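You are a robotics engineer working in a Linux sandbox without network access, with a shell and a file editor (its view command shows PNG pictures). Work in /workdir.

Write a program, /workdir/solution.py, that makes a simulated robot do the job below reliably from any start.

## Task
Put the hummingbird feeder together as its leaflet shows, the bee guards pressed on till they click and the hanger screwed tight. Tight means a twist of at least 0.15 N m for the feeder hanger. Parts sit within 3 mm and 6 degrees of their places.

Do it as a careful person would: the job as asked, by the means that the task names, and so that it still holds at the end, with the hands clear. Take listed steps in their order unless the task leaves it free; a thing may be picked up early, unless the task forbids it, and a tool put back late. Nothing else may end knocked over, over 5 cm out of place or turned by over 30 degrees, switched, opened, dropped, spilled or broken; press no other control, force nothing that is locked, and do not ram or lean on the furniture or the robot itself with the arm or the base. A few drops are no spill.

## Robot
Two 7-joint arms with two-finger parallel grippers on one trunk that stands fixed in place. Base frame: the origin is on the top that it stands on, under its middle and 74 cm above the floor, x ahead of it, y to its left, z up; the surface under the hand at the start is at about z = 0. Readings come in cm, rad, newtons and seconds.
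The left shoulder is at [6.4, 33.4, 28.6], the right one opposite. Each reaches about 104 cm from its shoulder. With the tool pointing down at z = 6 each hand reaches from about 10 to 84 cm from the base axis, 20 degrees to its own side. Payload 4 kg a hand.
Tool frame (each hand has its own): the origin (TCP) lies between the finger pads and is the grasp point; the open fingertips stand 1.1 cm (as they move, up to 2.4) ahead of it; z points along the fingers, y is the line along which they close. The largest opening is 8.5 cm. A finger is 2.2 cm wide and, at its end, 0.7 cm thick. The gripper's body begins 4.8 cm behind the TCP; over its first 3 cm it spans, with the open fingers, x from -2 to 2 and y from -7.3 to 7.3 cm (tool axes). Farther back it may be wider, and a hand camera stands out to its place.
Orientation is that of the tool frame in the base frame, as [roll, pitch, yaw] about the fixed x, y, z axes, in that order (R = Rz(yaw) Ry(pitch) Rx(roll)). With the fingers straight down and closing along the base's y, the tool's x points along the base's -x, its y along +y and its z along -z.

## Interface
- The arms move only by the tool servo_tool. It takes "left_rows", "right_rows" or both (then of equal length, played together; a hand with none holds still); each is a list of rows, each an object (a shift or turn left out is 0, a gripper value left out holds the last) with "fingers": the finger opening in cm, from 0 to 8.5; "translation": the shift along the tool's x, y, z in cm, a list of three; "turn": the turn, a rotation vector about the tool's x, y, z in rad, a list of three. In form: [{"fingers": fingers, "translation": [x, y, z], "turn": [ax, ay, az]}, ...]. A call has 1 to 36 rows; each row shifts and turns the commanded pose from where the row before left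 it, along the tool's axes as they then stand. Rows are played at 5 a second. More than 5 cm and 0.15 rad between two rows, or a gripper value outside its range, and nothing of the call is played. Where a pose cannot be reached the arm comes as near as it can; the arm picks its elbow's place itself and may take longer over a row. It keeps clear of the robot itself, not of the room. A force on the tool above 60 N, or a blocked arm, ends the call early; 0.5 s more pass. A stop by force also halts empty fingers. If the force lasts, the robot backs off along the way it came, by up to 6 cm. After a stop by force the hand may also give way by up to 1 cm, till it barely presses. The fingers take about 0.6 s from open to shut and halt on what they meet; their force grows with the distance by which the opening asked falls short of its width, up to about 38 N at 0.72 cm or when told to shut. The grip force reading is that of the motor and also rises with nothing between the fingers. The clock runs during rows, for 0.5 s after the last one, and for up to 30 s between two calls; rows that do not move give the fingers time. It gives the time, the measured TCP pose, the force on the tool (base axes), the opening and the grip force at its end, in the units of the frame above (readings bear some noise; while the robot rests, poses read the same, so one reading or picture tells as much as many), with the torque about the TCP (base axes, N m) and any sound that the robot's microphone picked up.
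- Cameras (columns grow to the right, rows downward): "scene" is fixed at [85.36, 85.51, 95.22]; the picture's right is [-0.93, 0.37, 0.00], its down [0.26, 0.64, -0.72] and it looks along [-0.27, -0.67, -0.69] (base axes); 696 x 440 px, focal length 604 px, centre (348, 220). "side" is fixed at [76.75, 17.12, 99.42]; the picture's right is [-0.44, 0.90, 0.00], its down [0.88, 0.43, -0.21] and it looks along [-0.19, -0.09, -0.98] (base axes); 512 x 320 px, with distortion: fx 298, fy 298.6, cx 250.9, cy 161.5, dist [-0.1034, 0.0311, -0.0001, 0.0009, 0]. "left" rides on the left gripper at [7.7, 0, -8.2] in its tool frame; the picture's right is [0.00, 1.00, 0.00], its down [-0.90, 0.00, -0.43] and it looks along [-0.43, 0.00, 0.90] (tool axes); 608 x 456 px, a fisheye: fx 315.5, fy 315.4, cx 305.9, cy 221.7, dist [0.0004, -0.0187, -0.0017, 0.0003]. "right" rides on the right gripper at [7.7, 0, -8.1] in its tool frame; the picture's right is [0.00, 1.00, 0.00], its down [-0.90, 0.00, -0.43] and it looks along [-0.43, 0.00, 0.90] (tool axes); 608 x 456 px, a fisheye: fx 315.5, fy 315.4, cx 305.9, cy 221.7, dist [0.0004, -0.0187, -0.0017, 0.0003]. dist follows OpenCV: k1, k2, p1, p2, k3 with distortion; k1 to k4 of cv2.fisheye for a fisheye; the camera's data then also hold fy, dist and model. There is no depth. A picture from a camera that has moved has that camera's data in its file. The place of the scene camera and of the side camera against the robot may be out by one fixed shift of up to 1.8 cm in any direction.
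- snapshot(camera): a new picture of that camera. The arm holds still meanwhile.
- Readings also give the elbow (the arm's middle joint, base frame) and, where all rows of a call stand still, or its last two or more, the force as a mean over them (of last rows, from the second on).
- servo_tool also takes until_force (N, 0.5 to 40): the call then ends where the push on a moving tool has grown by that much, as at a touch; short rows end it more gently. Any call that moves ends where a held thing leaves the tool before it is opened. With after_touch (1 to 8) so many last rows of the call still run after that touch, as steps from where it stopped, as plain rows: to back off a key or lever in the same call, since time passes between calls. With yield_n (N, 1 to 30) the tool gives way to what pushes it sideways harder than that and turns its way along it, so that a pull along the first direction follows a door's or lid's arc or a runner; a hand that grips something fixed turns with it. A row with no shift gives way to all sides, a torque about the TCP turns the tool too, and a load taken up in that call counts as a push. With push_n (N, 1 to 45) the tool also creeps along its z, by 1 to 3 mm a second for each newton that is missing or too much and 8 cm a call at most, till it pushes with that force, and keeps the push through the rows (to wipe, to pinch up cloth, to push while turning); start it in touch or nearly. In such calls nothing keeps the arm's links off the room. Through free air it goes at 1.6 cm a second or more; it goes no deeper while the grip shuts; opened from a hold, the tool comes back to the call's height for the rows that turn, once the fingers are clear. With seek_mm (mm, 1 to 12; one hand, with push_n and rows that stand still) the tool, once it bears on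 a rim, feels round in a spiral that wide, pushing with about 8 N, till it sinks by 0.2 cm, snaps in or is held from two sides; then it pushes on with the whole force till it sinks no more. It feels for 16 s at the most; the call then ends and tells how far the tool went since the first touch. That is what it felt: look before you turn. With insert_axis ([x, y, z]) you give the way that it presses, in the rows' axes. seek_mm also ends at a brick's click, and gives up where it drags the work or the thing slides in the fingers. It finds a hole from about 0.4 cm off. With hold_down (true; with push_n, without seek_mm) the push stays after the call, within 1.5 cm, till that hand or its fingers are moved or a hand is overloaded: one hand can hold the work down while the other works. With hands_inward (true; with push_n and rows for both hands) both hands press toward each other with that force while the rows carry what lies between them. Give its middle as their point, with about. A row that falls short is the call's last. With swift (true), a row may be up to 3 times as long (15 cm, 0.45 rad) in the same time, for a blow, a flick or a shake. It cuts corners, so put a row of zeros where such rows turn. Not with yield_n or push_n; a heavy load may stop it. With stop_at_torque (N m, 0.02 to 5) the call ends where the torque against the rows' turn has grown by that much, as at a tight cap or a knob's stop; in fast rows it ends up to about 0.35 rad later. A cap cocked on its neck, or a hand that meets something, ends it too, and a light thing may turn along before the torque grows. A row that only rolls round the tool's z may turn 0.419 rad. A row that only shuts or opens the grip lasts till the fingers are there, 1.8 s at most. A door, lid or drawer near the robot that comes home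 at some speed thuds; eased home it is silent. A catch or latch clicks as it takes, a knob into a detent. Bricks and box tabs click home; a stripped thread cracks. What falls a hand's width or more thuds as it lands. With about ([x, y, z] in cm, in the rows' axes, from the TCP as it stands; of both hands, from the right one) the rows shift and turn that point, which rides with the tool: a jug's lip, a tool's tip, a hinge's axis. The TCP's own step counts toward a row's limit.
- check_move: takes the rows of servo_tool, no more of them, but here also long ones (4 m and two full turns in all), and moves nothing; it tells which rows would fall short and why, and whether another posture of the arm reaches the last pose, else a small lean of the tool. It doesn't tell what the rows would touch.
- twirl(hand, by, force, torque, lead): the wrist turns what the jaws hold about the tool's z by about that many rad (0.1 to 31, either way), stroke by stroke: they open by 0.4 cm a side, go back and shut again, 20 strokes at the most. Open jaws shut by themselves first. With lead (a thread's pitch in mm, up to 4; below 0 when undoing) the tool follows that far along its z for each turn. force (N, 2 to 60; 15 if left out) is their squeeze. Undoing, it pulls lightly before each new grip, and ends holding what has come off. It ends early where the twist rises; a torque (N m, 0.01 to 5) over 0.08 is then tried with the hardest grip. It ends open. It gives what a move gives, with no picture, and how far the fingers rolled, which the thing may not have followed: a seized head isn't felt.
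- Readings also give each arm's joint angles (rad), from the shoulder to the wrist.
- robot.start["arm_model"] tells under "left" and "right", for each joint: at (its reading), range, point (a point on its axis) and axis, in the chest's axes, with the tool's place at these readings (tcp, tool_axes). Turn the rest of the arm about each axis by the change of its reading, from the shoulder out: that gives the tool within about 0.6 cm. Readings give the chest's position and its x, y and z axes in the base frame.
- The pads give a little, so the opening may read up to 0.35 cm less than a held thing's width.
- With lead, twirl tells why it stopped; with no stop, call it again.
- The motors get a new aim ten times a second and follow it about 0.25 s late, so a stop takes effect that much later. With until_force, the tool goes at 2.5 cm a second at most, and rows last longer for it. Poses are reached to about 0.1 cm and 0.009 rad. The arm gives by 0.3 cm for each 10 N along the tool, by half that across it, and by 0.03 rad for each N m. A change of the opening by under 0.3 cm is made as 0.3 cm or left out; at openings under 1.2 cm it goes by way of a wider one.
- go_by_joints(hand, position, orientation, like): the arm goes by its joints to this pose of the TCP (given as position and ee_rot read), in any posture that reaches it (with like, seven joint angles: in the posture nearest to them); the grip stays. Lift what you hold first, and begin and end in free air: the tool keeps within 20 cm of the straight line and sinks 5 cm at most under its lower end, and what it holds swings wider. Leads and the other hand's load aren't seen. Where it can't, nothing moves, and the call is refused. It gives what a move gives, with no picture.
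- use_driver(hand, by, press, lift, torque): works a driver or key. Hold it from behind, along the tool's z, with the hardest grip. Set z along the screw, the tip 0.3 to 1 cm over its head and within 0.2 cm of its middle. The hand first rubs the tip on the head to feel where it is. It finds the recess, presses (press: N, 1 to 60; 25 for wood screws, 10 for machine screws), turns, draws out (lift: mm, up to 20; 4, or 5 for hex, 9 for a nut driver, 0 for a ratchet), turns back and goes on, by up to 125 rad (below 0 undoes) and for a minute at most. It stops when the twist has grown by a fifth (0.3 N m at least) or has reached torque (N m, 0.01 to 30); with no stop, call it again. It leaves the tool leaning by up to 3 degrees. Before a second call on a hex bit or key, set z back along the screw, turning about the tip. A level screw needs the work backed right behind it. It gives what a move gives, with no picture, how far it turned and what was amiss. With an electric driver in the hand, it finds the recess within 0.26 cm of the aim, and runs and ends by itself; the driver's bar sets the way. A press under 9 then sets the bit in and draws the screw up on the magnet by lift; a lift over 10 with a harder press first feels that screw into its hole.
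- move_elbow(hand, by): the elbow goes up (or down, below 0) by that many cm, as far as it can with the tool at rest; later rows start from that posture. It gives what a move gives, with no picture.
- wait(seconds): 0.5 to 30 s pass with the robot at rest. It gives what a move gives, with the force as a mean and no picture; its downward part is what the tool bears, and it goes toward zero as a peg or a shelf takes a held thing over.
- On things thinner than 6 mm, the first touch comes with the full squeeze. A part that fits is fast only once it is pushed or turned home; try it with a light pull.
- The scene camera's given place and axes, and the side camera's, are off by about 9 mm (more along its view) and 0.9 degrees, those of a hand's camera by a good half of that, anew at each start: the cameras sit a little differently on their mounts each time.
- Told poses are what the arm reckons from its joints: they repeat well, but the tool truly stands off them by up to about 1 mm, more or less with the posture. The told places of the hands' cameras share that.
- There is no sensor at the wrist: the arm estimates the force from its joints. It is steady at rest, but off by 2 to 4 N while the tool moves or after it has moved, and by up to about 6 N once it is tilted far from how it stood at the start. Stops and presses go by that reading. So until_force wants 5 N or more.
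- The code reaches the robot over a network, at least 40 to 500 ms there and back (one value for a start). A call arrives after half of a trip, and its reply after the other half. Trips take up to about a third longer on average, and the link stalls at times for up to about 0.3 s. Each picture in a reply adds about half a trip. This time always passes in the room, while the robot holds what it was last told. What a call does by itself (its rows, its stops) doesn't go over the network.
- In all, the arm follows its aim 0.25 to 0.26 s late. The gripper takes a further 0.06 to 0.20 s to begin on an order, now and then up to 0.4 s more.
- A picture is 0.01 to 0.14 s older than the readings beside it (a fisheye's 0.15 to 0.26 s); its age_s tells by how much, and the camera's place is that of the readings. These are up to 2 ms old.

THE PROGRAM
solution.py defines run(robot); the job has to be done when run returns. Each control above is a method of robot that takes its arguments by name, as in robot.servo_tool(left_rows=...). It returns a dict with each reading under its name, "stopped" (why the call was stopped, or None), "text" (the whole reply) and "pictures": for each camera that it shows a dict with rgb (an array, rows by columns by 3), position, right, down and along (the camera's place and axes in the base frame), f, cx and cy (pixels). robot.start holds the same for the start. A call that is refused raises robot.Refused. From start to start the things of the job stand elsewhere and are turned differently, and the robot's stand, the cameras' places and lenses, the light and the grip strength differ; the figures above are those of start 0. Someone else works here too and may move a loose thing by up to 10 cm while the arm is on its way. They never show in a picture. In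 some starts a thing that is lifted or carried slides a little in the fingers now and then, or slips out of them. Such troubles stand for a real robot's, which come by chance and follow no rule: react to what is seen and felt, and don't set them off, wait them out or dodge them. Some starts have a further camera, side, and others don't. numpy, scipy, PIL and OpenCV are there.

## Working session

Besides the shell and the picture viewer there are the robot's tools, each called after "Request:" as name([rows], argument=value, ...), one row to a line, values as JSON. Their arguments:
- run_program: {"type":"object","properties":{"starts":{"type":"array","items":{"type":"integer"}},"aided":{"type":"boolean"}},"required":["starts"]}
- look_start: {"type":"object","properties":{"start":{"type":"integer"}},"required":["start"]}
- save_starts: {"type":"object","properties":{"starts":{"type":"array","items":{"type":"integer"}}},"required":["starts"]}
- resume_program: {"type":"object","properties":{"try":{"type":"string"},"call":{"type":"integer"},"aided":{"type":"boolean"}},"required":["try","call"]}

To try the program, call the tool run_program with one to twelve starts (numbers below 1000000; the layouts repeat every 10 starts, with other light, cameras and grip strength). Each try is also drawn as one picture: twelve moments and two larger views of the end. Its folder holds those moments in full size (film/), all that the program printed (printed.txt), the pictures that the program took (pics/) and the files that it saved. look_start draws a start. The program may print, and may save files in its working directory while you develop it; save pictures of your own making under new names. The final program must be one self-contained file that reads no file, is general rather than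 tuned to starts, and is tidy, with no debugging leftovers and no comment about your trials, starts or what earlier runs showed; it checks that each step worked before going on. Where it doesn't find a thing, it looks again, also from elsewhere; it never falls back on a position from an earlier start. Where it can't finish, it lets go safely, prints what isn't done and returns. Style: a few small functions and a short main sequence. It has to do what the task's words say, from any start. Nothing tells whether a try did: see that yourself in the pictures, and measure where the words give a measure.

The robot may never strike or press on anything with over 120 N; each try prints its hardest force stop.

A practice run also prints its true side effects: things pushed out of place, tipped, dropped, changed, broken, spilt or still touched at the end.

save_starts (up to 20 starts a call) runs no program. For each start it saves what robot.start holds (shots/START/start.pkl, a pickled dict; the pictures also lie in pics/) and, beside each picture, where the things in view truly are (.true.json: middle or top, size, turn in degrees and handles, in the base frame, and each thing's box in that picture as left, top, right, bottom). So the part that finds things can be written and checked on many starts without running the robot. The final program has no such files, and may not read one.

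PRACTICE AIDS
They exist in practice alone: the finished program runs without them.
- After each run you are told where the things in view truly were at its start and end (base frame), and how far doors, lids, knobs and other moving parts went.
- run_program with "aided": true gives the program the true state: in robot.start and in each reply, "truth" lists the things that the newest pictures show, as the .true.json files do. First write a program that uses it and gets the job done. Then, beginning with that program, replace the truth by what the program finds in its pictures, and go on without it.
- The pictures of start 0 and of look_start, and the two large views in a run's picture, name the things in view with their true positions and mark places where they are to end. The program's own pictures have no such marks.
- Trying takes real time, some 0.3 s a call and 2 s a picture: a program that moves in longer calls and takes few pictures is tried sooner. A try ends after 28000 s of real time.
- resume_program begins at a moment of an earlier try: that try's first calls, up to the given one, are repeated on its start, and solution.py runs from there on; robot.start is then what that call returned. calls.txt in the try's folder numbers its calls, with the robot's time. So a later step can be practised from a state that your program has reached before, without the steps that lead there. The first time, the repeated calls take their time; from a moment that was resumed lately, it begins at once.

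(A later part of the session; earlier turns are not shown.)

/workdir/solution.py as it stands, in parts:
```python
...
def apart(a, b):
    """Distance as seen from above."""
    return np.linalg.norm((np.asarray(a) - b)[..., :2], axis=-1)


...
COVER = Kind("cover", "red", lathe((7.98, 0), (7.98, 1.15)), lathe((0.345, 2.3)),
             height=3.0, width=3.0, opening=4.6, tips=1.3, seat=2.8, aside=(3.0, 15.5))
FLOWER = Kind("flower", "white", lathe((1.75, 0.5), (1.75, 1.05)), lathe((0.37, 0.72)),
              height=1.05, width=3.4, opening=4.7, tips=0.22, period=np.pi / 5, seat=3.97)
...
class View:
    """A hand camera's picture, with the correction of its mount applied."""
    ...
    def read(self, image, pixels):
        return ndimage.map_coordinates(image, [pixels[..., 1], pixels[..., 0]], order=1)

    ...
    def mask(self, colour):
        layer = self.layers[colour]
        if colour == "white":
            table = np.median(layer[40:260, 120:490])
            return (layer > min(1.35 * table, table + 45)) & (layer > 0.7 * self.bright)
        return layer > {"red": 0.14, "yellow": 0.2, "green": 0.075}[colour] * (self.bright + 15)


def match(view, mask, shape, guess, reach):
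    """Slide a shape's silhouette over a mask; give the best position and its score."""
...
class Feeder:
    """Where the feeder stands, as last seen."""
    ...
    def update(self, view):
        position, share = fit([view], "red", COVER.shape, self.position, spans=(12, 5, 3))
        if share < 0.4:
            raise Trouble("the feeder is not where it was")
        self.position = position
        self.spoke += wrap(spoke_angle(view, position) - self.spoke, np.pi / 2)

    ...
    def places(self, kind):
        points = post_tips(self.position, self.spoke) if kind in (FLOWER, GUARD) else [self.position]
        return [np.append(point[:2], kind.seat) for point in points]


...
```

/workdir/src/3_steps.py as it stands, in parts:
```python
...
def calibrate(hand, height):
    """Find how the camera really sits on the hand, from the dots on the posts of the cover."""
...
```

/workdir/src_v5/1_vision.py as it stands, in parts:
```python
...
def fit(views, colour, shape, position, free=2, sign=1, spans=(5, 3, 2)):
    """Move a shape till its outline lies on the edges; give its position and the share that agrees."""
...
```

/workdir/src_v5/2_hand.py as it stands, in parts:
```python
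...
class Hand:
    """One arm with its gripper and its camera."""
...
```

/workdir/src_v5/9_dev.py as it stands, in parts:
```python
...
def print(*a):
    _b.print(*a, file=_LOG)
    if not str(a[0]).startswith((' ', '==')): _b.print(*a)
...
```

Request:
run_program(starts=[65,66,67,68,69,70,71,72,73,74,75,76], aided=false)

```text
start 65: the program ran to its end; ended at 948 s after 638 calls; force stops 0; side effects: none; picture: runs/040_start65/film.png
truly, at the start (base frame, cm): nectar basin middle [47.9, -4.2, 3.4], turned 61.0 degrees; feeder cover middle [45.6, -31.2, 1.5], turned 119.0 degrees; feeder flower middle [56.2, 10.0, 0.5], turned 83.0 degrees; feeder flower middle [58.6, 21.6, 0.5], turned 112.0 degrees; feeder flower middle [46.1, 10.8, 0.5], turned 128.0 degrees; feeder flower middle [46.0, 17.9, 0.5], turned 127.0 degrees; ant moat middle [48.5, 26.0, 0.9], turned 113.0 degrees; bee guard middle [40.1, 9.8, 0.8], turned 105.0 degrees; bee guard middle [37.8, 21.5, 0.8], turned 109.0 degrees; bee guard middle [33.5, 5.6, 0.8], turned 68.0 degrees; bee guard middle [32.4, 11.5, 0.8], turned 106.0 degrees; feeder hanger middle [40.8, 30.6, 5.3], turned 74.0 degrees; feeder leaflet middle [17.7, -0.8, 13.3], turned 96.0 degrees
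truly, at the end (base frame, cm): nectar basin middle [48.2, -3.9, 3.4], turned 41.0 degrees; feeder cover middle [48.1, -3.8, 4.3], turned 98.0 degrees; feeder flower middle [51.3, 0.3, 4.5], turned 97.0 degrees; feeder flower middle [45.1, -7.9, 4.5], turned 97.0 degrees; feeder flower middle [44.1, -0.7, 4.5], turned 98.0 degrees; feeder flower middle [52.2, -6.9, 4.5], turned 101.0 degrees; ant moat middle [48.2, -3.8, 6.0], turned 93.0 degrees; bee guard middle [51.3, 0.3, 5.5], turned 84.0 degrees; bee guard middle [45.0, -8.0, 5.5], turned 89.0 degrees; bee guard middle [52.3, -6.9, 5.5], turned 49.0 degrees; bee guard middle [44.0, -0.7, 5.5], turned 87.0 degrees; feeder hanger middle [48.2, -3.9, 10.9], turned 41.0 degrees; pulp cup middle [32.0, -56.2, 3.5], turned 90.0 degrees; juice cup middle [34.5, -66.8, 3.5], turned 90.0 degrees; juicer auger middle [15.5, -55.8, 3.5], turned 90.0 degrees
The feeder is put together.

start 66: the program ran to its end; ended at 1246 s after 907 calls; force stops 0; side effects: none; picture: runs/040_start66/film.png
truly, at the start (base frame, cm): nectar basin middle [45.7, -3.2, 3.4], turned 90.0 degrees; feeder cover middle [50.3, -31.0, 1.5], turned 124.0 degrees; feeder flower middle [64.8, 1.3, 0.5], turned 115.0 degrees; feeder flower middle [63.5, 18.2, 0.5], turned 111.0 degrees; feeder flower middle [56.0, 11.6, 0.5], turned 131.0 degrees; feeder flower middle [54.5, 20.5, 0.5], turned 141.0 degrees; ant moat middle [47.9, 28.4, 0.9], turned 81.0 degrees; bee guard middle [34.3, 3.7, 0.8], turned 66.0 degrees; bee guard middle [43.2, 19.2, 0.8], turned 118.0 degrees; bee guard middle [35.9, 10.4, 0.8], turned 82.0 degrees; bee guard middle [47.2, 11.4, 0.8], turned 58.0 degrees; feeder hanger middle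 [40.8, 25.7, 5.3], turned 77.0 degrees; feeder leaflet middle [16.2, 3.8, 13.3], turned 88.0 degrees
truly, at the end (base frame, cm): nectar basin middle [45.3, -2.9, 3.4], turned 71.0 degrees; feeder cover middle [45.2, -2.9, 4.3], turned 106.0 degrees; feeder flower middle [42.6, -7.4, 4.5], turned 102.0 degrees; feeder flower middle [40.7, -0.3, 4.5], turned 105.0 degrees; feeder flower middle [47.7, 1.6, 4.5], turned 109.0 degrees; feeder flower middle [49.7, -5.4, 4.5], turned 109.0 degrees; ant moat middle [45.2, -2.9, 6.0], turned 58.0 degrees; bee guard middle [49.7, -5.4, 5.5], turned 47.0 degrees; bee guard middle [47.7, 1.6, 5.5], turned 99.0 degrees; bee guard middle [42.6, -7.4, 5.5], turned 61.0 degrees; bee guard middle [40.6, -0.4, 5.5], turned 39.0 degrees; feeder hanger middle [45.3, -2.9, 10.9], turned 45.0 degrees; pulp cup middle [32.0, -56.2, 3.5], turned 90.0 degrees; juice cup middle [34.5, -66.8, 3.5], turned 90.0 degrees; juicer auger middle [15.5, -55.8, 3.5], turned 90.0 degrees
put_all: the flower is not where it was
put_all: the flower has shifted in the fingers
put_all: the left hand was stopped: stopped in row 5 (left hand): the held thing left the tool; the commanded pose is now the measured one
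put_all: the flower is not where it was
The feeder is put together.

start 67: the program ran to its end; ended at 787 s after 632 calls; force stops 0; side effects: none; picture: runs/040_start67/film.png
truly, at the start (base frame, cm): nectar basin middle [45.5, -5.7, 3.4], turned 68.0 degrees; feeder cover middle [53.4, -28.8, 1.5], turned 87.0 degrees; feeder flower middle [65.9, 5.1, 0.5], turned 104.0 degrees; feeder flower middle [59.1, 17.9, 0.5], turned 122.0 degrees; feeder flower middle [57.4, 9.7, 0.5], turned 155.0 degrees; feeder flower middle [46.9, 14.5, 0.5], turned 127.0 degrees; ant moat middle [50.0, 31.0, 0.9], turned 80.0 degrees; bee guard middle [41.0, 9.5, 0.8], turned 94.0 degrees; bee guard middle [48.1, 6.6, 0.8], turned 88.0 degrees; bee guard middle [36.5, 9.9, 0.8], turned 88.0 degrees; bee guard middle [40.5, 17.3, 0.8], turned 93.0 degrees; feeder hanger middle [39.5, 21.9, 5.3], turned 78.0 degrees; feeder leaflet middle [20.1, 0.2, 13.3], turned 91.0 degrees
truly, at the end (base frame, cm): nectar basin middle [45.6, -5.3, 3.4], turned 24.0 degrees; feeder cover middle [45.7, -5.3, 4.3], turned 40.0 degrees; feeder flower middle [45.2, -10.5, 4.5], turned 37.0 degrees; feeder flower middle [46.2, -0.1, 4.5], turned 40.0 degrees; feeder flower middle [40.6, -4.8, 4.5], turned 115.0 degrees; feeder flower middle [50.9, -5.8, 4.5], turned 114.0 degrees; ant moat middle [45.7, -5.3, 6.0], turned 31.0 degrees; bee guard middle [46.1, -0.1, 5.5], turned 48.0 degrees; bee guard middle [40.5, -4.8, 5.5], turned 41.0 degrees; bee guard middle [45.3, -10.5, 5.5], turned 41.0 degrees; bee guard middle [50.9, -5.7, 5.5], turned 47.0 degrees; feeder hanger middle [45.6, -5.3, 10.9], turned 21.0 degrees; pulp cup middle [32.0, -56.2, 3.5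], turned 90.0 degrees; juice cup middle [34.5, -66.8, 3.5], turned 90.0 degrees; juicer auger middle [15.5, -55.8, 3.5], turned 90.0 degrees
The feeder is put together.

start 68: the program ran to its end; ended at 1190 s after 786 calls; force stops 0; side effects: none; picture: runs/040_start68/film.png
truly, at the start (base frame, cm): nectar basin middle [47.8, -5.4, 3.4], turned 122.0 degrees; feeder cover middle [44.7, -29.9, 1.5], turned 106.0 degrees; feeder flower middle [55.8, 10.5, 0.5], turned 89.0 degrees; feeder flower middle [54.4, 17.9, 0.5], turned 115.0 degrees; feeder flower middle [47.8, 10.9, 0.5], turned 123.0 degrees; feeder flower middle [46.9, 19.5, 0.5], turned 132.0 degrees; ant moat middle [63.3, 16.2, 0.9], turned 66.0 degrees; bee guard middle [42.3, 13.1, 0.8], turned 115.0 degrees; bee guard middle [33.3, 14.3, 0.8], turned 64.0 degrees; bee guard middle [34.0, -1.1, 0.8], turned 97.0 degrees; bee guard middle [31.3, 20.0, 0.8], turned 66.0 degrees; feeder hanger middle [41.4, 26.8, 5.3], turned 123.0 degrees; feeder leaflet middle [19.6, -6.2, 13.3], turned 93.0 degrees
truly, at the end (base frame, cm): nectar basin middle [48.0, -5.8, 3.4], turned 96.0 degrees; feeder cover middle [48.0, -5.7, 4.3], turned 80.0 degrees; feeder flower middle [52.2, -2.8, 4.5], turned 81.0 degrees; feeder flower middle [50.9, -10.0, 4.5], turned 77.0 degrees; feeder flower middle [45.1, -1.4, 4.5], turned 80.0 degrees; feeder flower middle [43.7, -8.7, 4.5], turned 82.0 degrees; ant moat middle [47.9, -5.8, 6.0], turned 43.0 degrees; bee guard middle [52.2, -2.8, 5.5], turned 88.0 degrees; bee guard middle [43.7, -8.7, 5.5], turned -97.0 degrees; bee guard middle [45.0, -1.4, 5.5], turned 71.0 degrees; bee guard middle [50.9, -10.0, 5.5], turned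 39.0 degrees; feeder hanger middle [48.0, -5.8, 10.9], turned 85.0 degrees; pulp cup middle [32.0, -56.2, 3.5], turned 90.0 degrees; juice cup middle [34.5, -66.8, 3.5], turned 90.0 degrees; feeder leaflet middle [19.6, -6.2, 13.3], turned 93.0 degrees; juicer auger middle [15.5, -55.8, 3.5], turned 90.0 degrees
put_cover: the cover is not where it was
put_all: the left hand was stopped: stopped in row 4 (left hand): the held thing left the tool; the commanded pose is now the measured one
The feeder is put together.

start 69: the program ran to its end; ended at 764 s after 631 calls; force stops 0; side effects: none; picture: runs/040_start69/film.png
truly, at the start (base frame, cm): nectar basin middle [49.8, -5.3, 3.4], turned 98.0 degrees; feeder cover middle [53.3, -27.8, 1.5], turned 104.0 degrees; feeder flower middle [56.3, 11.2, 0.5], turned 81.0 degrees; feeder flower middle [64.8, 6.0, 0.5], turned 99.0 degrees; feeder flower middle [49.3, 9.7, 0.5], turned 129.0 degrees; feeder flower middle [47.6, 17.5, 0.5], turned 150.0 degrees; ant moat middle [50.9, 29.4, 0.9], turned 114.0 degrees; bee guard middle [43.0, 7.3, 0.8], turned 112.0 degrees; bee guard middle [42.9, 19.5, 0.8], turned 89.0 degrees; bee guard middle [36.5, 8.5, 0.8], turned 121.0 degrees; bee guard middle [37.6, 20.2, 0.8], turned 85.0 degrees; feeder hanger middle [29.0, 24.6, 5.3], turned 74.0 degrees; feeder leaflet middle [20.5, -3.6, 13.3], turned 82.0 degrees
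truly, at the end (base frame, cm): nectar basin middle [50.0, -5.0, 3.4], turned 69.0 degrees; feeder cover middle [50.0, -5.0, 4.3], turned 76.0 degrees; feeder flower middle [52.6, -9.5, 4.5], turned 77.0 degrees; feeder flower middle [47.4, -0.5, 4.5], turned 72.0 degrees; feeder flower middle [54.5, -2.4, 4.5], turned 76.0 degrees; feeder flower middle [45.5, -7.5, 4.5], turned 151.0 degrees; ant moat middle [50.0, -5.1, 6.0], turned 86.0 degrees; bee guard middle [45.5, -7.6, 5.5], turned 84.0 degrees; bee guard middle [52.6, -9.4, 5.5], turned 60.0 degrees; bee guard middle [54.5, -2.3, 5.5], turned 93.0 degrees; bee guard middle [47.3, -0.5, 5.5], turned 55.0 degrees; feeder hanger middle [50.0, -5.0, 10.9], turned 37.0 degrees; pulp cup middle [32.0, -56.2, 3.5], turned 90.0 degrees; juice cup middle [34.5, -66.8, 3.5], turned 90.0 degrees; juicer auger middle [15.5, -55.8, 3.5], turned 90.0 degrees; feeder leaflet middle [20.5, -3.6, 13.3], turned 82.0 degrees
The feeder is put together.

start 70: the program ran to its end; ended at 823 s after 659 calls; force stops 0; side effects: none; picture: runs/040_start70/film.png
truly, at the start (base frame, cm): nectar basin middle [48.4, -3.8, 3.4], turned 78.0 degrees; feeder cover middle [52.0, -30.1, 1.5], turned 67.0 degrees; feeder flower middle [61.5, 9.1, 0.5], turned 98.0 degrees; feeder flower middle [54.7, 10.4, 0.5], turned 92.0 degrees; feeder flower middle [47.1, 9.4, 0.5], turned 144.0 degrees; feeder flower middle [48.3, 19.5, 0.5], turned 160.0 degrees; ant moat middle [57.2, 28.9, 0.9], turned 92.0 degrees; bee guard middle [37.3, 3.4, 0.8], turned 86.0 degrees; bee guard middle [39.9, 22.0, 0.8], turned 94.0 degrees; bee guard middle [35.8, 13.3, 0.8], turned 87.0 degrees; bee guard middle [39.1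, 14.6, 0.8], turned 77.0 degrees; feeder hanger middle [40.1, 28.3, 5.3], turned 86.0 degrees; feeder leaflet middle [21.2, 2.5, 13.3], turned 96.0 degrees
truly, at the end (base frame, cm): nectar basin middle [47.8, -3.1, 3.4], turned 55.0 degrees; feeder cover middle [47.9, -3.0, 4.3], turned 43.0 degrees; feeder flower middle [47.7, -8.2, 4.5], turned 40.0 degrees; feeder flower middle [42.7, -2.8, 4.5], turned 42.0 degrees; feeder flower middle [48.1, 2.1, 4.5], turned 114.0 degrees; feeder flower middle [53.0, -3.2, 4.5], turned 116.0 degrees; ant moat middle [47.8, -3.1, 6.0], turned 68.0 degrees; bee guard middle [53.1, -3.2, 5.5], turned 62.0 degrees; bee guard middle [42.7, -2.9, 5.5], turned 70.0 degrees; bee guard middle [48.0, 2.2, 5.5], turned 64.0 degrees; bee guard middle [47.7, -8.2, 5.5], turned 53.0 degrees; feeder hanger middle [47.8, -3.1, 10.9], turned 49.0 degrees; pulp cup middle [32.0, -56.2, 3.5], turned 90.0 degrees; juice cup middle [34.5, -66.8, 3.5], turned 90.0 degrees; juicer auger middle [15.5, -55.8, 3.5], turned 90.0 degrees; feeder leaflet middle [21.2, 2.5, 13.3], turned 96.0 degrees
The feeder is put together.

start 71: the program ran to its end; ended at 921 s after 731 calls; force stops 0; side effects: none; picture: runs/040_start71/film.png
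truly, at the start (base frame, cm): nectar basin middle [41.9, -7.2, 3.4], turned 82.0 degrees; feeder cover middle [45.3, -33.5, 1.5], turned 91.0 degrees; feeder flower middle [56.2, -1.2, 0.5], turned 89.0 degrees; feeder flower middle [59.0, 8.7, 0.5], turned 125.0 degrees; feeder flower middle [51.5, 8.4, 0.5], turned 107.0 degrees; feeder flower middle [45.4, 6.5, 0.5], turned 171.0 degrees; ant moat middle [46.2, 30.0, 0.9], turned 97.0 degrees; bee guard middle [34.3, 5.5, 0.8], turned 127.0 degrees; bee guard middle [48.4, 21.6, 0.8], turned 91.0 degrees; bee guard middle [39.2, 3.5, 0.8], turned 81.0 degrees; bee guard middle [35.9, 15.6, 0.8], turned 86.0 degrees; feeder hanger middle [36.9, 22.0, 5.3], turned 124.0 degrees; feeder leaflet middle [18.5, -3.2, 13.3], turned 94.0 degrees
truly, at the end (base frame, cm): nectar basin middle [42.5, -11.1, 3.4], turned 58.0 degrees; feeder cover middle [42.5, -11.0, 4.3], turned 66.0 degrees; feeder flower middle [47.4, -9.2, 4.5], turned 68.0 degrees; feeder flower middle [44.4, -15.8, 4.5], turned 65.0 degrees; feeder flower middle [37.7, -12.9, 4.5], turned 64.0 degrees; feeder flower middle [40.7, -6.3, 4.5], turned 137.0 degrees; ant moat middle [42.5, -11.1, 6.0], turned 72.0 degrees; bee guard middle [37.7, -12.9, 5.5], turned 103.0 degrees; bee guard middle [47.4, -9.2, 5.5], turned 66.0 degrees; bee guard middle [44.4, -15.9, 5.5], turned 57.0 degrees; bee guard middle [40.6, -6.2, 5.5], turned 61.0 degrees; feeder hanger middle [42.5, -11.1, 10.9], turned 90.0 degrees; pulp cup middle [32.0, -56.2, 3.5], turned 90.0 degrees; juice cup middle [34.5, -66.8, 3.5], turned 90.0 degrees; juicer auger middle [15.5, -55.8, 3.5], turned 90.0 degrees
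put_all: there is no room for the bee guard
The feeder is put together.

start 72: the program ran to its end; ended at 842 s after 652 calls; force stops 0; side effects: none; picture: runs/040_start72/film.png
truly, at the start (base frame, cm): nectar basin middle [45.4, -2.8, 3.4], turned 98.0 degrees; feeder cover middle [43.0, -29.5, 1.5], turned 79.0 degrees; feeder flower middle [61.0, 1.0, 0.5], turned 63.0 degrees; feeder flower middle [58.5, 12.7, 0.5], turned 137.0 degrees; feeder flower middle [50.7, 10.9, 0.5], turned 113.0 degrees; feeder flower middle [47.3, 17.8, 0.5], turned 154.0 degrees; ant moat middle [59.1, 26.4, 0.9], turned 81.0 degrees; bee guard middle [44.9, 8.5, 0.8], turned 119.0 degrees; bee guard middle [41.0, 16.0, 0.8], turned 112.0 degrees; bee guard middle [37.7, 12.2, 0.8], turned 95.0 degrees; bee guard middle [35.2, 20.0, 0.8], turned 109.0 degrees; feeder hanger middle [42.8, 30.3, 5.3], turned 112.0 degrees; feeder leaflet middle [22.4, 6.3, 13.3], turned 90.0 degrees; pulp cup middle [32.0, -56.2, 3.5], turned 90.0 degrees; juice cup middle [34.5, -66.8, 3.5], turned 90.0 degrees
truly, at the end (base frame, cm): nectar basin middle [45.7, -3.0, 3.4], turned 59.0 degrees; feeder cover middle [45.7, -2.9, 4.3], turned 28.0 degrees; feeder flower middle [44.1, -7.9, 4.5], turned 29.0 degrees; feeder flower middle [40.8, -1.4, 4.5], turned 102.0 degrees; feeder flower middle [50.6, -4.5, 4.5], turned 98.0 degrees; feeder flower middle [47.3, 2.0, 4.5], turned 100.0 degrees; ant moat middle [45.7, -2.9, 6.0], turned 41.0 degrees; bee guard middle [50.7, -4.4, 5.5], turned 79.0 degrees; bee guard middle [47.2, 2.1, 5.5], turned 72.0 degrees; bee guard middle [44.2, -7.9, 5.5], turned 56.0 degrees; bee guard middle [40.7, -1.4, 5.5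], turned 69.0 degrees; feeder hanger middle [45.7, -3.0, 10.9], turned 59.0 degrees; pulp cup middle [32.0, -56.2, 3.5], turned 90.0 degrees; feeder leaflet middle [22.4, 6.3, 13.3], turned 90.0 degrees; juice cup middle [34.5, -66.8, 3.5], turned 90.0 degrees; juicer auger middle [15.5, -55.8, 3.5], turned 90.0 degrees
The feeder is put together.

start 73: the program ran to its end; ended at 891 s after 737 calls; force stops 0; side effects: none; picture: runs/040_start73/film.png
truly, at the start (base frame, cm): nectar basin middle [46.9, -4.2, 3.4], turned 98.0 degrees; feeder cover middle [50.9, -29.6, 1.5], turned 99.0 degrees; feeder flower middle [59.1, 5.9, 0.5], turned 99.0 degrees; feeder flower middle [64.8, 12.3, 0.5], turned 110.0 degrees; feeder flower middle [48.2, 9.6, 0.5], turned 134.0 degrees; feeder flower middle [54.9, 13.0, 0.5], turned 121.0 degrees; ant moat middle [48.7, 25.1, 0.9], turned 123.0 degrees; bee guard middle [53.3, 7.3, 0.8], turned 70.0 degrees; bee guard middle [40.5, 14.9, 0.8], turned 109.0 degrees; bee guard middle [35.4, 14.1, 0.8], turned 123.0 degrees; bee guard middle [35.5, 6.7, 0.8], turned 73.0 degrees; feeder hanger middle [34.7, 27.6, 5.3], turned 90.0 degrees; feeder leaflet middle [21.3, -2.1, 13.3], turned 91.0 degrees
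truly, at the end (base frame, cm): nectar basin middle [46.6, -4.1, 3.4], turned 70.0 degrees; feeder cover middle [46.6, -4.0, 4.3], turned 71.0 degrees; feeder flower middle [48.9, -8.6, 4.5], turned 72.0 degrees; feeder flower middle [41.9, -6.3, 4.5], turned 70.0 degrees; feeder flower middle [51.2, -1.8, 4.5], turned 142.0 degrees; feeder flower middle [44.3, 0.7, 4.5], turned 70.0 degrees; ant moat middle [46.6, -4.1, 6.0], turned 94.0 degrees; bee guard middle [41.9, -6.3, 5.5], turned 42.0 degrees; bee guard middle [51.2, -1.7, 5.5], turned 81.0 degrees; bee guard middle [48.9, -8.7, 5.5], turned 94.0 degrees; bee guard middle [44.3, 0.7, 5.5], turned 44.0 degrees; feeder hanger middle [46.6, -4.1, 10.9], turned 47.0 degrees; pulp cup middle [32.0, -56.2, 3.5], turned 90.0 degrees; juice cup middle [34.5, -66.8, 3.5], turned 90.0 degrees; juicer auger middle [15.5, -55.8, 3.5], turned 90.0 degrees
put_all: the flower does not sit in its place
put_all: the flower is not where it was
The feeder is put together.

start 74: the program ran to its end; ended at 974 s after 691 calls; force stops 0; side effects: none; picture: runs/040_start74/film.png
truly, at the start (base frame, cm): nectar basin middle [45.6, -4.7, 3.4], turned 98.0 degrees; feeder cover middle [47.5, -29.9, 1.5], turned 62.0 degrees; feeder flower middle [59.5, 7.7, 0.5], turned 115.0 degrees; feeder flower middle [59.1, 14.5, 0.5], turned 116.0 degrees; feeder flower middle [50.2, 8.6, 0.5], turned 130.0 degrees; feeder flower middle [48.6, 15.9, 0.5], turned 126.0 degrees; ant moat middle [55.4, 27.4, 0.9], turned 122.0 degrees; bee guard middle [42.8, 6.5, 0.8], turned 78.0 degrees; bee guard middle [39.7, 12.6, 0.8], turned 109.0 degrees; bee guard middle [31.7, 9.8, 0.8], turned 117.0 degrees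; bee guard middle [36.0, 9.9, 0.8], turned 75.0 degrees; feeder hanger middle [32.6, 21.3, 5.3], turned 90.0 degrees; feeder leaflet middle [17.3, 4.8, 13.3], turned 86.0 degrees
truly, at the end (base frame, cm): nectar basin middle [45.4, -5.1, 3.4], turned 68.0 degrees; feeder cover middle [45.5, -5.0, 4.3], turned 33.0 degrees; feeder flower middle [44.4, -10.0, 4.5], turned 106.0 degrees; feeder flower middle [40.5, -3.9, 4.5], turned 104.0 degrees; feeder flower middle [50.6, -6.1, 4.5], turned 105.0 degrees; feeder flower middle [46.6, 0.0, 4.5], turned 107.0 degrees; ant moat middle [45.5, -5.0, 6.0], turned 91.0 degrees; bee guard middle [50.6, -6.1, 5.5], turned 48.0 degrees; bee guard middle [44.4, -10.1, 5.5], turned 80.0 degrees; bee guard middle [40.4, -3.9, 5.5], turned 85.0 degrees; bee guard middle [46.6, 0.1, 5.5], turned 44.0 degrees; feeder hanger middle [45.4, -5.1, 10.9], turned 47.0 degrees; pulp cup middle [32.0, -56.2, 3.5], turned 90.0 degrees; juice cup middle [34.5, -66.8, 3.5], turned 90.0 degrees; juicer auger middle [15.5, -55.8, 3.5], turned 90.0 degrees; feeder leaflet middle [17.3, 4.8, 13.3], turned 86.0 degrees
put_all: the bee guard is not where it was
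The feeder is put together.

start 75: the program ran to its end; ended at 1068 s after 790 calls; force stops 0; side effects: none; picture: runs/040_start75/film.png
truly, at the start (base frame, cm): nectar basin middle [47.9, -4.2, 3.4], turned 61.0 degrees; feeder cover middle [45.6, -31.2, 1.5], turned 119.0 degrees; feeder flower middle [56.2, 10.0, 0.5], turned 83.0 degrees; feeder flower middle [58.6, 21.5, 0.5], turned 112.0 degrees; feeder flower middle [46.2, 10.8, 0.5], turned 128.0 degrees; feeder flower middle [46.0, 17.9, 0.5], turned 127.0 degrees; ant moat middle [48.5, 26.0, 0.9], turned 113.0 degrees; bee guard middle [40.1, 9.7, 0.8], turned 105.0 degrees; bee guard middle [37.8, 21.5, 0.8], turned 109.0 degrees; bee guard middle [33.5, 5.6, 0.8], turned 68.0 degrees; bee guard middle [32.4, 11.5, 0.8], turned 106.0 degrees; feeder hanger middle [40.8, 30.6, 5.3], turned 74.0 degrees; feeder leaflet middle [17.7, -0.8, 13.3], turned 96.0 degrees
truly, at the end (base frame, cm): nectar basin middle [47.3, -2.8, 3.4], turned 16.0 degrees; feeder cover middle [47.3, -2.7, 4.3], turned 72.0 degrees; feeder flower middle [49.6, -7.4, 4.5], turned 73.0 degrees; feeder flower middle [42.7, -5.1, 4.5], turned 71.0 degrees; feeder flower middle [51.9, -0.4, 4.5], turned 72.0 degrees; feeder flower middle [45.0, 1.8, 4.5], turned 74.0 degrees; ant moat middle [47.3, -2.8, 6.0], turned 66.0 degrees; bee guard middle [44.9, 1.9, 5.5], turned 58.0 degrees; bee guard middle [51.9, -0.4, 5.5], turned 63.0 degrees; bee guard middle [49.7, -7.4, 5.5], turned 23.0 degrees; bee guard middle [42.7, -5.1, 5.5], turned 62.0 degrees; feeder hanger middle [47.3, -2.8, 10.9], turned 16.0 degrees; pulp cup middle [32.0, -56.2, 3.5], turned 90.0 degrees; juice cup middle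 [34.5, -66.8, 3.5], turned 90.0 degrees; juicer auger middle [15.5, -55.8, 3.5], turned 90.0 degrees
put_cover: the cover is not where it was
put_all: the flower has shifted in the fingers
press_guard: a bee guard did not click
The feeder is put together.

start 76: the program ran to its end; ended at 908 s after 652 calls; force stops 0; side effects: none; picture: runs/040_start76/film.png
truly, at the start (base frame, cm): nectar basin middle [45.7, -3.2, 3.4], turned 90.0 degrees; feeder cover middle [50.3, -31.0, 1.5], turned 124.0 degrees; feeder flower middle [64.8, 1.3, 0.5], turned 115.0 degrees; feeder flower middle [63.5, 18.2, 0.5], turned 111.0 degrees; feeder flower middle [56.0, 11.6, 0.5], turned 131.0 degrees; feeder flower middle [54.5, 20.5, 0.5], turned 141.0 degrees; ant moat middle [47.9, 28.4, 0.9], turned 81.0 degrees; bee guard middle [34.3, 3.7, 0.8], turned 66.0 degrees; bee guard middle [43.2, 19.2, 0.8], turned 118.0 degrees; bee guard middle [35.9, 10.4, 0.8], turned 82.0 degrees; bee guard middle [47.2, 11.4, 0.8], turned 58.0 degrees; feeder hanger middle [40.8, 25.7, 5.3], turned 77.0 degrees; feeder leaflet middle [16.2, 3.8, 13.3], turned 88.0 degrees
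truly, at the end (base frame, cm): nectar basin middle [46.1, -3.1, 3.4], turned 81.0 degrees; feeder cover middle [46.2, -3.1, 4.3], turned 115.0 degrees; feeder flower middle [44.5, -8.0, 4.5], turned 115.0 degrees; feeder flower middle [51.1, -4.9, 4.5], turned 115.0 degrees; feeder flower middle [41.3, -1.3, 4.5], turned 117.0 degrees; feeder flower middle [48.0, 1.8, 4.5], turned 118.0 degrees; ant moat middle [46.2, -3.1, 6.0], turned 71.0 degrees; bee guard middle [51.1, -4.8, 5.5], turned 57.0 degrees; bee guard middle [41.3, -1.3, 5.5], turned 109.0 degrees; bee guard middle [44.4, -8.0, 5.5], turned 72.0 degrees; bee guard middle [47.9, 1.8, 5.5], turned 45.0 degrees; feeder hanger middle [46.1, -3.1, 10.9], turned 55.0 degrees; pulp cup middle [32.0, -56.2, 3.5], turned 90.0 degrees; juice cup middle [34.5, -66.8, 3.5], turned 90.0 degrees; juicer auger middle [15.5, -55.8, 3.5], turned 90.0 degrees
The feeder is put together.
```

View /workdir/runs/040_start73/film.png

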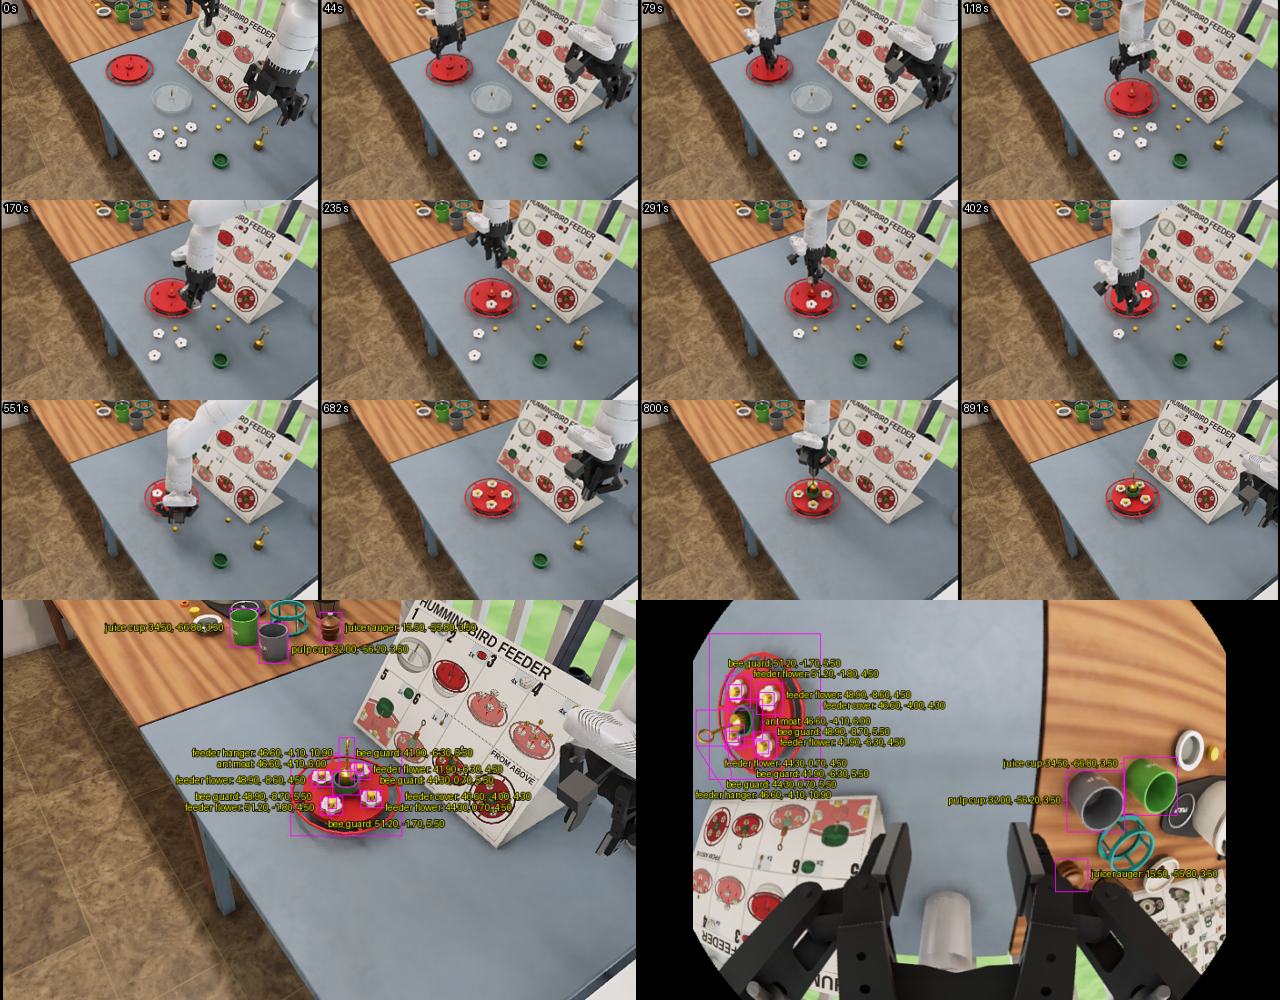

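```bash
cd /workdir; ls runs/040_start73 | head; ls runs/040_start73/pics | wc -l; head -c 1500 runs/040_start73/calls.txt; for s in 66 68 73 75; do echo == $s; grep -n -i -E "thud|left the tool|crack|stopped" runs/040_start$s/calls.txt | grep -v -i "torque\|changed by as much" | cut -c1-220 | head -8; done
```

```text
calls.txt
film
film.png
pics
printed.txt
solution.py
308
1 1.0 s servo_tool
2 9.4 s go_by_joints
3 10.3 s servo_tool
4 18.2 s go_by_joints
5 19.4 s servo_tool
6 20.4 s wait
7 20.5 s snapshot
8 22.1 s servo_tool
9 23.2 s wait
10 23.2 s snapshot
11 24.6 s servo_tool
12 25.6 s wait
13 25.7 s snapshot
14 29.0 s servo_tool
15 30.1 s wait
16 30.1 s snapshot
17 34.0 s servo_tool
18 35.0 s wait
19 35.1 s snapshot
20 38.7 s servo_tool
21 39.8 s wait
22 39.9 s snapshot
23 43.6 s servo_tool
24 44.6 s wait
25 44.7 s snapshot
26 47.7 s servo_tool
27 48.8 s wait
28 48.9 s snapshot
29 50.9 s servo_tool
30 51.9 s servo_tool
31 52.8 s servo_tool
32 53.8 s servo_tool
33 55.5 s go_by_joints
34 56.7 s servo_tool
35 57.7 s wait
36 57.8 s snapshot
37 59.2 s servo_tool
38 60.3 s wait
39 60.4 s snapshot
40 62.3 s servo_tool
41 63.4 s wait
42 63.5 s snapshot
43 66.9 s servo_tool
44 68.0 s wait
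45 68.0 s snapshot
46 69.6 s servo_tool
47 73.5 s servo_tool
48 74.6 s wait
49 74.6 s snapshot
50 76.8 s servo_tool
51 78.0 s servo_tool
52 79.1 s wait
53 79.1 s snapshot
54 80.2 s servo_tool
55 81.7 s servo_tool
56 83.1 s servo_tool
57 84.0 s servo_tool
58 85.1 s wait
59 85.2 s snapshot
60 87.0 s servo_tool
61 87.8 s servo_tool
62 88.5 s servo_tool
63 89.3 s servo_tool
64 93.6 s servo_tool
65 94.7 s wait
66 94.8 s snapshot
67 96.4 s servo_tool
68 98.1 s servo_tool
69 99.1 s servo_tool
70 100.2 s wait
71 100.3 s snapshot
72 103.5 s servo_tool
73 104.4 s go_by_joints
74 105.5 s servo_tool
75 106.6 s wait
76 106.7 s snapshot
77 108.7 s servo_tool
78 109.7 s wait
79 109== 66
== 68
== 73
== 75
```

```bash
cd /workdir; ls runs/040_start73/pics | head -8; cat runs/040_start73/printed.txt; grep -E "snapshot|go_by" runs/040_start73/calls.txt | awk '$2>230 && $2<480 {printf "%s@%s%s ", $1,$2, ($4=="go_by_joints"?"J":"")}'; cat mont.py
```

```text
000_left.json
000_left.png
000_right.json
000_right.png
000_scene.json
000_scene.png
000_side.json
000_side.png
put_all: the flower does not sit in its place
put_all: the flower is not where it was
The feeder is put together.
183@234.1 189@238.8 192@243.9J 195@246.2 198@249.0 201@252.1 203@257.8J 206@262.0 209@264.6 212@267.8 215@271.2 219@277.1 223@281.5 229@288.9 235@295.7 241@300.9 244@305.8J 247@308.1 250@311.1 253@313.7 255@319.2J 258@323.7 261@327.0 264@330.9 267@333.5 271@340.2 275@345.0 281@351.6 291@367.3 294@372.0J 297@374.3 300@377.4 303@379.9 306@382.6 308@388.9J 311@393.4 314@396.7 317@399.9 320@402.5 324@409.8 328@414.6 334@421.2 341@428.9 347@434.3 350@436.2 353@441.7J 356@444.2 359@446.8 362@449.9 365@453.7 369@459.6 373@463.7 379@472.4 386@478.6 import sys
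from PIL import Image
def mont(files,out,cols=2,scale=1.0):
    ims=[Image.open(f).convert('RGB') for f in files]
    w=int(max(i.width for i in ims)*scale);h=int(max(i.height for i in ims)*scale)
    rows=(len(ims)+cols-1)//cols
    M=Image.new('RGB',(w*cols,h*rows))
    for k,i in enumerate(ims):
        i=i.resize((int(i.width*scale),int(i.height*scale)),Image.LANCZOS)
        M.paste(i,((k%cols)*w,(k//cols)*h))
    M.save(out)
if __name__=='__main__':
    mont(sys.argv[4:],sys.argv[1],int(sys.argv[2]),float(sys.argv[3]))
```

```bash
cd /workdir; ls runs/040_start73/pics/*.png | xargs -n1 basename | tr '\n' ' ' | cut -c1-2500
```

```text
000_left.png 000_right.png 000_scene.png 000_side.png 009_right.png 012_right.png 016_right.png 020_right.png 023_right.png 027_right.png 031_right.png 035_right.png 044_right.png 047_right.png 051_right.png 055_right.png 060_right.png 065_right.png 072_right.png 080_right.png 086_right.png 092_left.png 095_left.png 099_left.png 102_left.png 106_left.png 110_left.png 113_left.png 117_left.png 121_left.png 128_left.png 131_left.png 135_left.png 138_left.png 143_left.png 147_left.png 154_left.png 161_left.png 167_left.png 174_left.png 177_left.png 181_left.png 184_left.png 189_left.png 193_left.png 199_left.png 206_left.png 212_left.png 219_left.png 225_left.png 229_left.png 232_left.png 238_left.png 241_left.png 244_left.png 247_left.png 252_left.png 256_left.png 262_left.png 269_left.png 275_left.png 282_left.png 285_left.png 288_left.png 294_left.png 297_left.png 300_left.png 303_left.png 307_left.png 312_left.png 318_left.png 329_left.png 335_left.png 338_left.png 341_left.png 345_left.png 350_left.png 353_left.png 356_left.png 360_left.png 364_left.png 368_left.png 374_left.png 382_left.png 388_left.png 391_left.png 397_left.png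 401_left.png 404_left.png 407_left.png 411_left.png 415_left.png 422_left.png 429_left.png 435_left.png 441_left.png 444_left.png 448_left.png 451_left.png 455_left.png 459_left.png 465_left.png 473_left.png 479_left.png 485_left.png 488_left.png 491_left.png 494_left.png 499_left.png 503_left.png 509_left.png 516_left.png 522_left.png 529_left.png 532_left.png 535_left.png 538_left.png 542_left.png 546_left.png 552_left.png 560_left.png 566_left.png 569_left.png 581_left.png 593_left.png 605_left.png 615_left.png 622_left.png 625_left.png 628_left.png 631_left.png 635_left.png 639_left.png 645_left.png 652_left.png 659_left.png 662_left.png 668_left.png 671_left.png 674_left.png 677_left.png 681_left.png 685_left.png 692_left.png 698_left.png 703_left.png 706_left.png 722_left.png 727_left.png 754_left.png 759_left.png 778_left.png 783_left.png 788_left.png 
```

```bash
cd /workdir; P=runs/040_start73/pics; python3 mont.py v/m73.png 4 0.62 $P/{256,262,269,275,282,294,303,307,312,318,329,335}_left.png
```

```text
(no output)
```

View /workdir/v/m73.png

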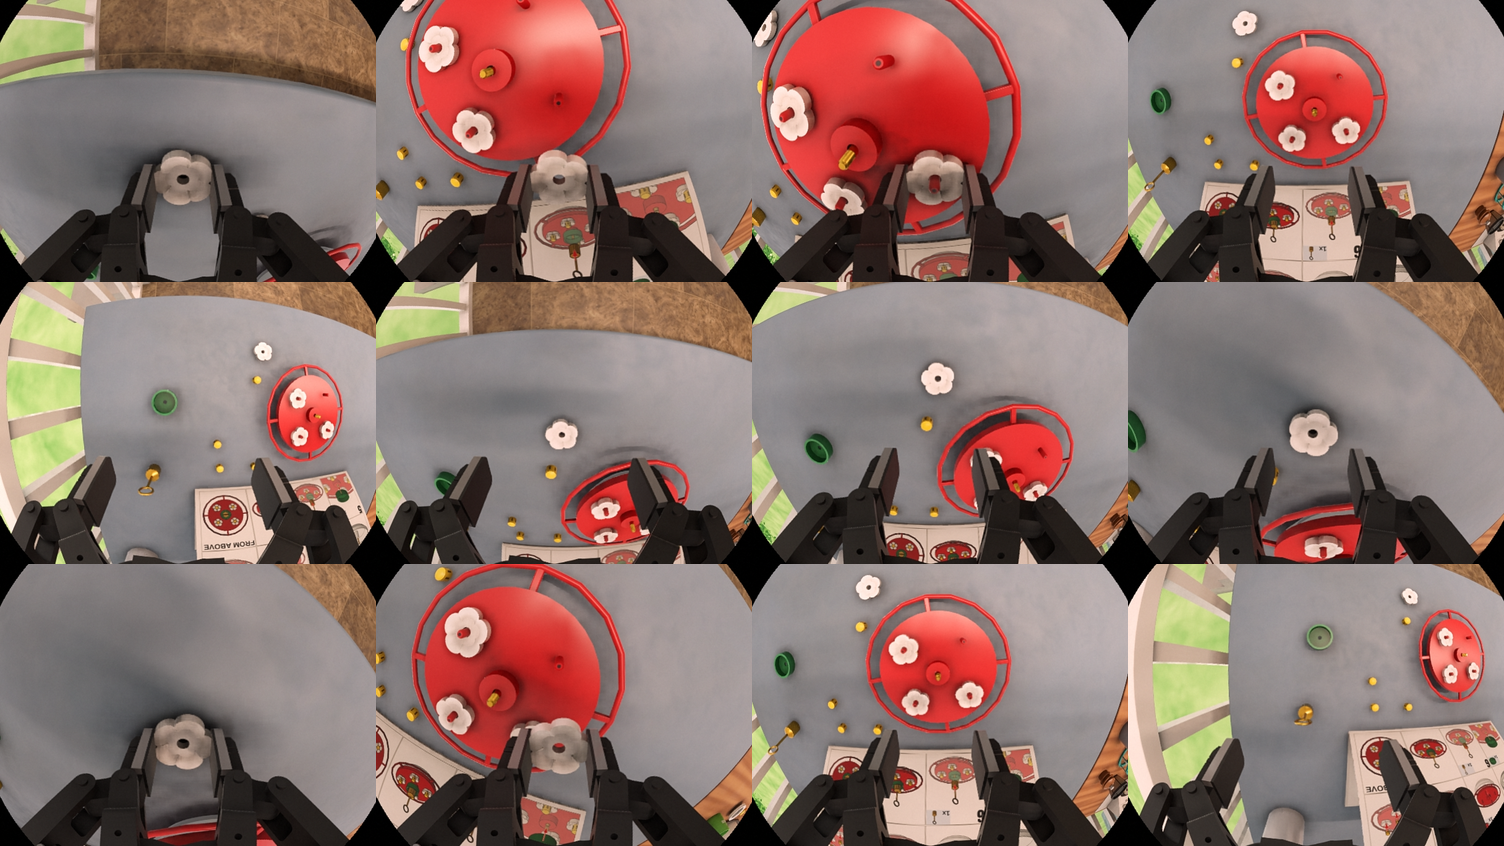

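```bash
cd /workdir; cat runs/040_start73/pics/275_left.json | cut -c1-700; echo; cat > t60.py <<'EOF'
import json,sys,numpy as np,cv2
from PIL import Image
exec(open('solution.py').read())
np.set_printoptions(precision=2,suppress=True,linewidth=200)
def load(run,n,side='left',mount=np.zeros(6)):
    p=f'runs/{run}/pics/{n:03d}_{side}'
    d=json.load(open(p+'.json')); d['rgb']=np.array(Image.open(p+'.png').convert('RGB'))
    d['position']=np.array(d['position'])
    return View(d,mount)
if __name__=='__main__':
  for n in (225,275,329):
    v=load('040_start73',n)
    pos,sc=match(v,v.mask('red'),COVER.shape,np.array([46.9,-4.2,2.8]),40)
    f=Feeder(); f.position=pos; f.update(v)
    print(n,f.position,f.spoke)
    m=~v.mask('red')
    for pl in f.places(FLOWER):
        p,s=match(v,m,FLOWER.shape,pl,8); print('  ',pl,'%.2f %.2f'%(s,apart(p,pl)))
    cv2.imwrite(f'v/mask{n}.png',m.astype(np.uint8)*255)
EOF
python3 t60.py
```

```text
{"position": [54.62, -4.02, 29.15], "right": [-0.0044, -1.0, 0.0002], "down": [-0.9002, 0.0041, 0.4356], "along": [-0.4356, 0.0017, -0.9002], "f": 315.5, "cx": 305.9, "cy": 221.7, "fy": 315.4, "dist": [0.0004, -0.0187, -0.0017, 0.0003], "model": "fisheye", "age_s": 0.179}

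225 [46.6  -4.13  2.8 ] 0.15271630954950388
   [49.67  0.07  3.97] 0.67 0.19
   [42.4  -1.05  3.97] 0.54 0.31
   [43.52 -8.32  3.97] 0.01 1.18
   [50.79 -7.2   3.97] 0.04 1.46
275 [47.07 -3.59  2.8 ] 0.148352986419518
   [50.17  0.59  3.97] 0.70 0.18
   [42.89 -0.5   3.97] 0.54 0.29
   [43.98 -7.77  3.97] 0.56 0.34
   [51.25 -6.68  3.97] 0.00 0.61
329 [47.07 -3.62  2.8 ] 0.15271630954950388
   [50.14  0.58  3.97] 0.76 0.16
   [42.88 -0.54  3.97] 0.56 0.31
   [43.99 -7.81  3.97] 0.58 0.26
   [51.26 -6.69  3.97] 0.00 0.56
```

```bash
cd /workdir; cat > t61.py <<'EOF'
import re,glob,collections,numpy as np
S=collections.defaultdict(list)
for f in sorted(glob.glob('runs/03[0-9]_*/log.txt')):
    for l in open(f):
        m=re.search(r'seated v\d+ (.*?) (True|False) score (-?[\d.]+) off ([\d.]+)(.*)',l)
        if m:
            z=re.search(r' z(-?[\d.]+)',m[5])
            S[m[1],m[2]].append((float(m[3]),float(m[4]),z and float(z[1]),f))
for k,v in S.items():
    a=np.array([x[:2] for x in v])
    print(k,len(v),'score',np.percentile(a[:,0],[0,1,5,50,95,99,100]).round(2),'off',np.percentile(a[:,1],[0,50,95,99,100]).round(2))
    if k[1]=='False': print('   ',[x for x in v if x[0]>0.2][:10])
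EOF
python3 t61.py
```

```text
('flower', 'False') 278 score [0. 0. 0. 0. 0. 0. 0.] off [0.09 0.6  0.94 1.04 1.09]
    []
('flower', 'True') 270 score [0.77 0.77 0.79 0.86 0.9  0.91 0.91] off [0.   0.09 0.14 0.19 0.2 ]
('bee guard', 'False') 384 score [0. 0. 0. 0. 0. 0. 0.] off [0.81 0.9  1.02 1.06 1.06]
    []
('bee guard', 'True') 508 score [0.85 0.87 0.89 0.95 0.99 1.   1.  ] off [0.   0.08 0.12 0.13 0.19]
('ant moat', 'False') 20 score [0. 0. 0. 0. 0. 0. 0.] off [0.86 0.89 0.91 0.92 0.92]
    []
('ant moat', 'True') 20 score [0.88 0.88 0.88 0.89 0.91 0.92 0.92] off [0.   0.11 0.18 0.18 0.18]
('hanger', 'False') 103 score [0.05 0.05 0.05 0.07 0.09 0.09 0.09] off [0.23 0.63 0.76 0.81 0.82]
    []
('hanger', 'True') 14 score [0.74 0.74 0.74 0.76 0.77 0.78 0.78] off [0.07 0.17 0.31 0.31 0.31]
```

```bash
cd /workdir; cat > t62.py <<'EOF'
import glob,re,sys
exec(open('t60.py').read().split("if __name__")[0])
class Fake:
    side='left'; failures=0; outward=1.0; shoulder=np.array([6.4,33.4,28.6]); mount=np.zeros(6)
    reaches=Hand.reaches
    def __init__(s,run): s.run=run; s.ns=[int(re.search(r'(\d+)_left',f)[1]) for f in sorted(glob.glob(f'runs/{run}/pics/*_left.png'))][1:]
    def ready(s): pass
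    def go(s,*a,**k): pass
    def look(s): s.n=s.ns.pop(0); return load(s.run,s.n,mount=s.mount)
if __name__=='__main__':
  h=Fake('040_start73'); calibrate(h,COVER.seat); print(h.n,h.mount*[1,1,1,57.3,57.3,57.3])
  f=Feeder(); f.position=np.array([46.9,-4.2,2.8])
  for n in (128,174,225,275,329,388):
    v=load('040_start73',n,mount=h.mount)
    f.update(v)
    print(n,f.position,'%.2f'%f.spoke, fit([v],'red',COVER.shape,f.position)[1])
    m=~v.mask('red')
    for pl in f.places(FLOWER):
        p,s=match(v,m,FLOWER.shape,pl,8); print('  ',pl,'%.2f %.2f'%(s,apart(p,pl)))
EOF
python3 t62.py
```

```text
117 [ 0.34 -0.02  0.56  0.13  0.23 -0.36]
128 [46.94 -4.88  2.8 ] 0.23 0.4722222222222222
   [49.7  -0.47  3.97] 0.00 1.02
   [42.54 -2.13  3.97] 0.00 0.91
   [44.19 -9.29  3.97] 0.00 1.27
   [51.35 -7.64  3.97] 0.02 0.86
174 [47.   -4.87  2.8 ] 0.22 0.4444444444444444
   [49.77 -0.47  3.97] 0.52 0.67
   [42.6  -2.1   3.97] 0.00 0.89
   [44.22 -9.27  3.97] 0.00 1.05
   [51.4  -7.65  3.97] 0.01 0.86
225 [46.79 -4.64  2.8 ] 0.11 0.4722222222222222
   [50.03 -0.57  3.97] 0.65 0.59
   [42.72 -1.4   3.97] 0.53 0.46
   [43.56 -8.71  3.97] 0.02 0.80
   [50.86 -7.88  3.97] 0.05 1.15
275 [46.9  -4.04  2.8 ] 0.16 0.9722222222222222
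   [49.96  0.17  3.97] 0.68 0.08
   [42.7  -0.98  3.97] 0.52 0.09
   [43.85 -8.24  3.97] 0.55 0.00
   [51.11 -7.09  3.97] 0.00 0.73
329 [46.9  -4.05  2.8 ] 0.16 0.9722222222222222
   [49.96  0.15  3.97] 0.74 0.08
   [42.7  -1.    3.97] 0.54 0.00
   [43.85 -8.26  3.97] 0.56 0.12
   [51.11 -7.11  3.97] 0.00 0.64
388 [46.92 -4.07  2.8 ] 0.17 0.9722222222222222
   [49.94  0.16  3.97] 0.64 0.11
   [42.69 -1.05  3.97] 0.54 0.08
   [43.9  -8.3   3.97] 0.57 0.09
   [51.15 -7.09  3.97] 0.80 0.11
```

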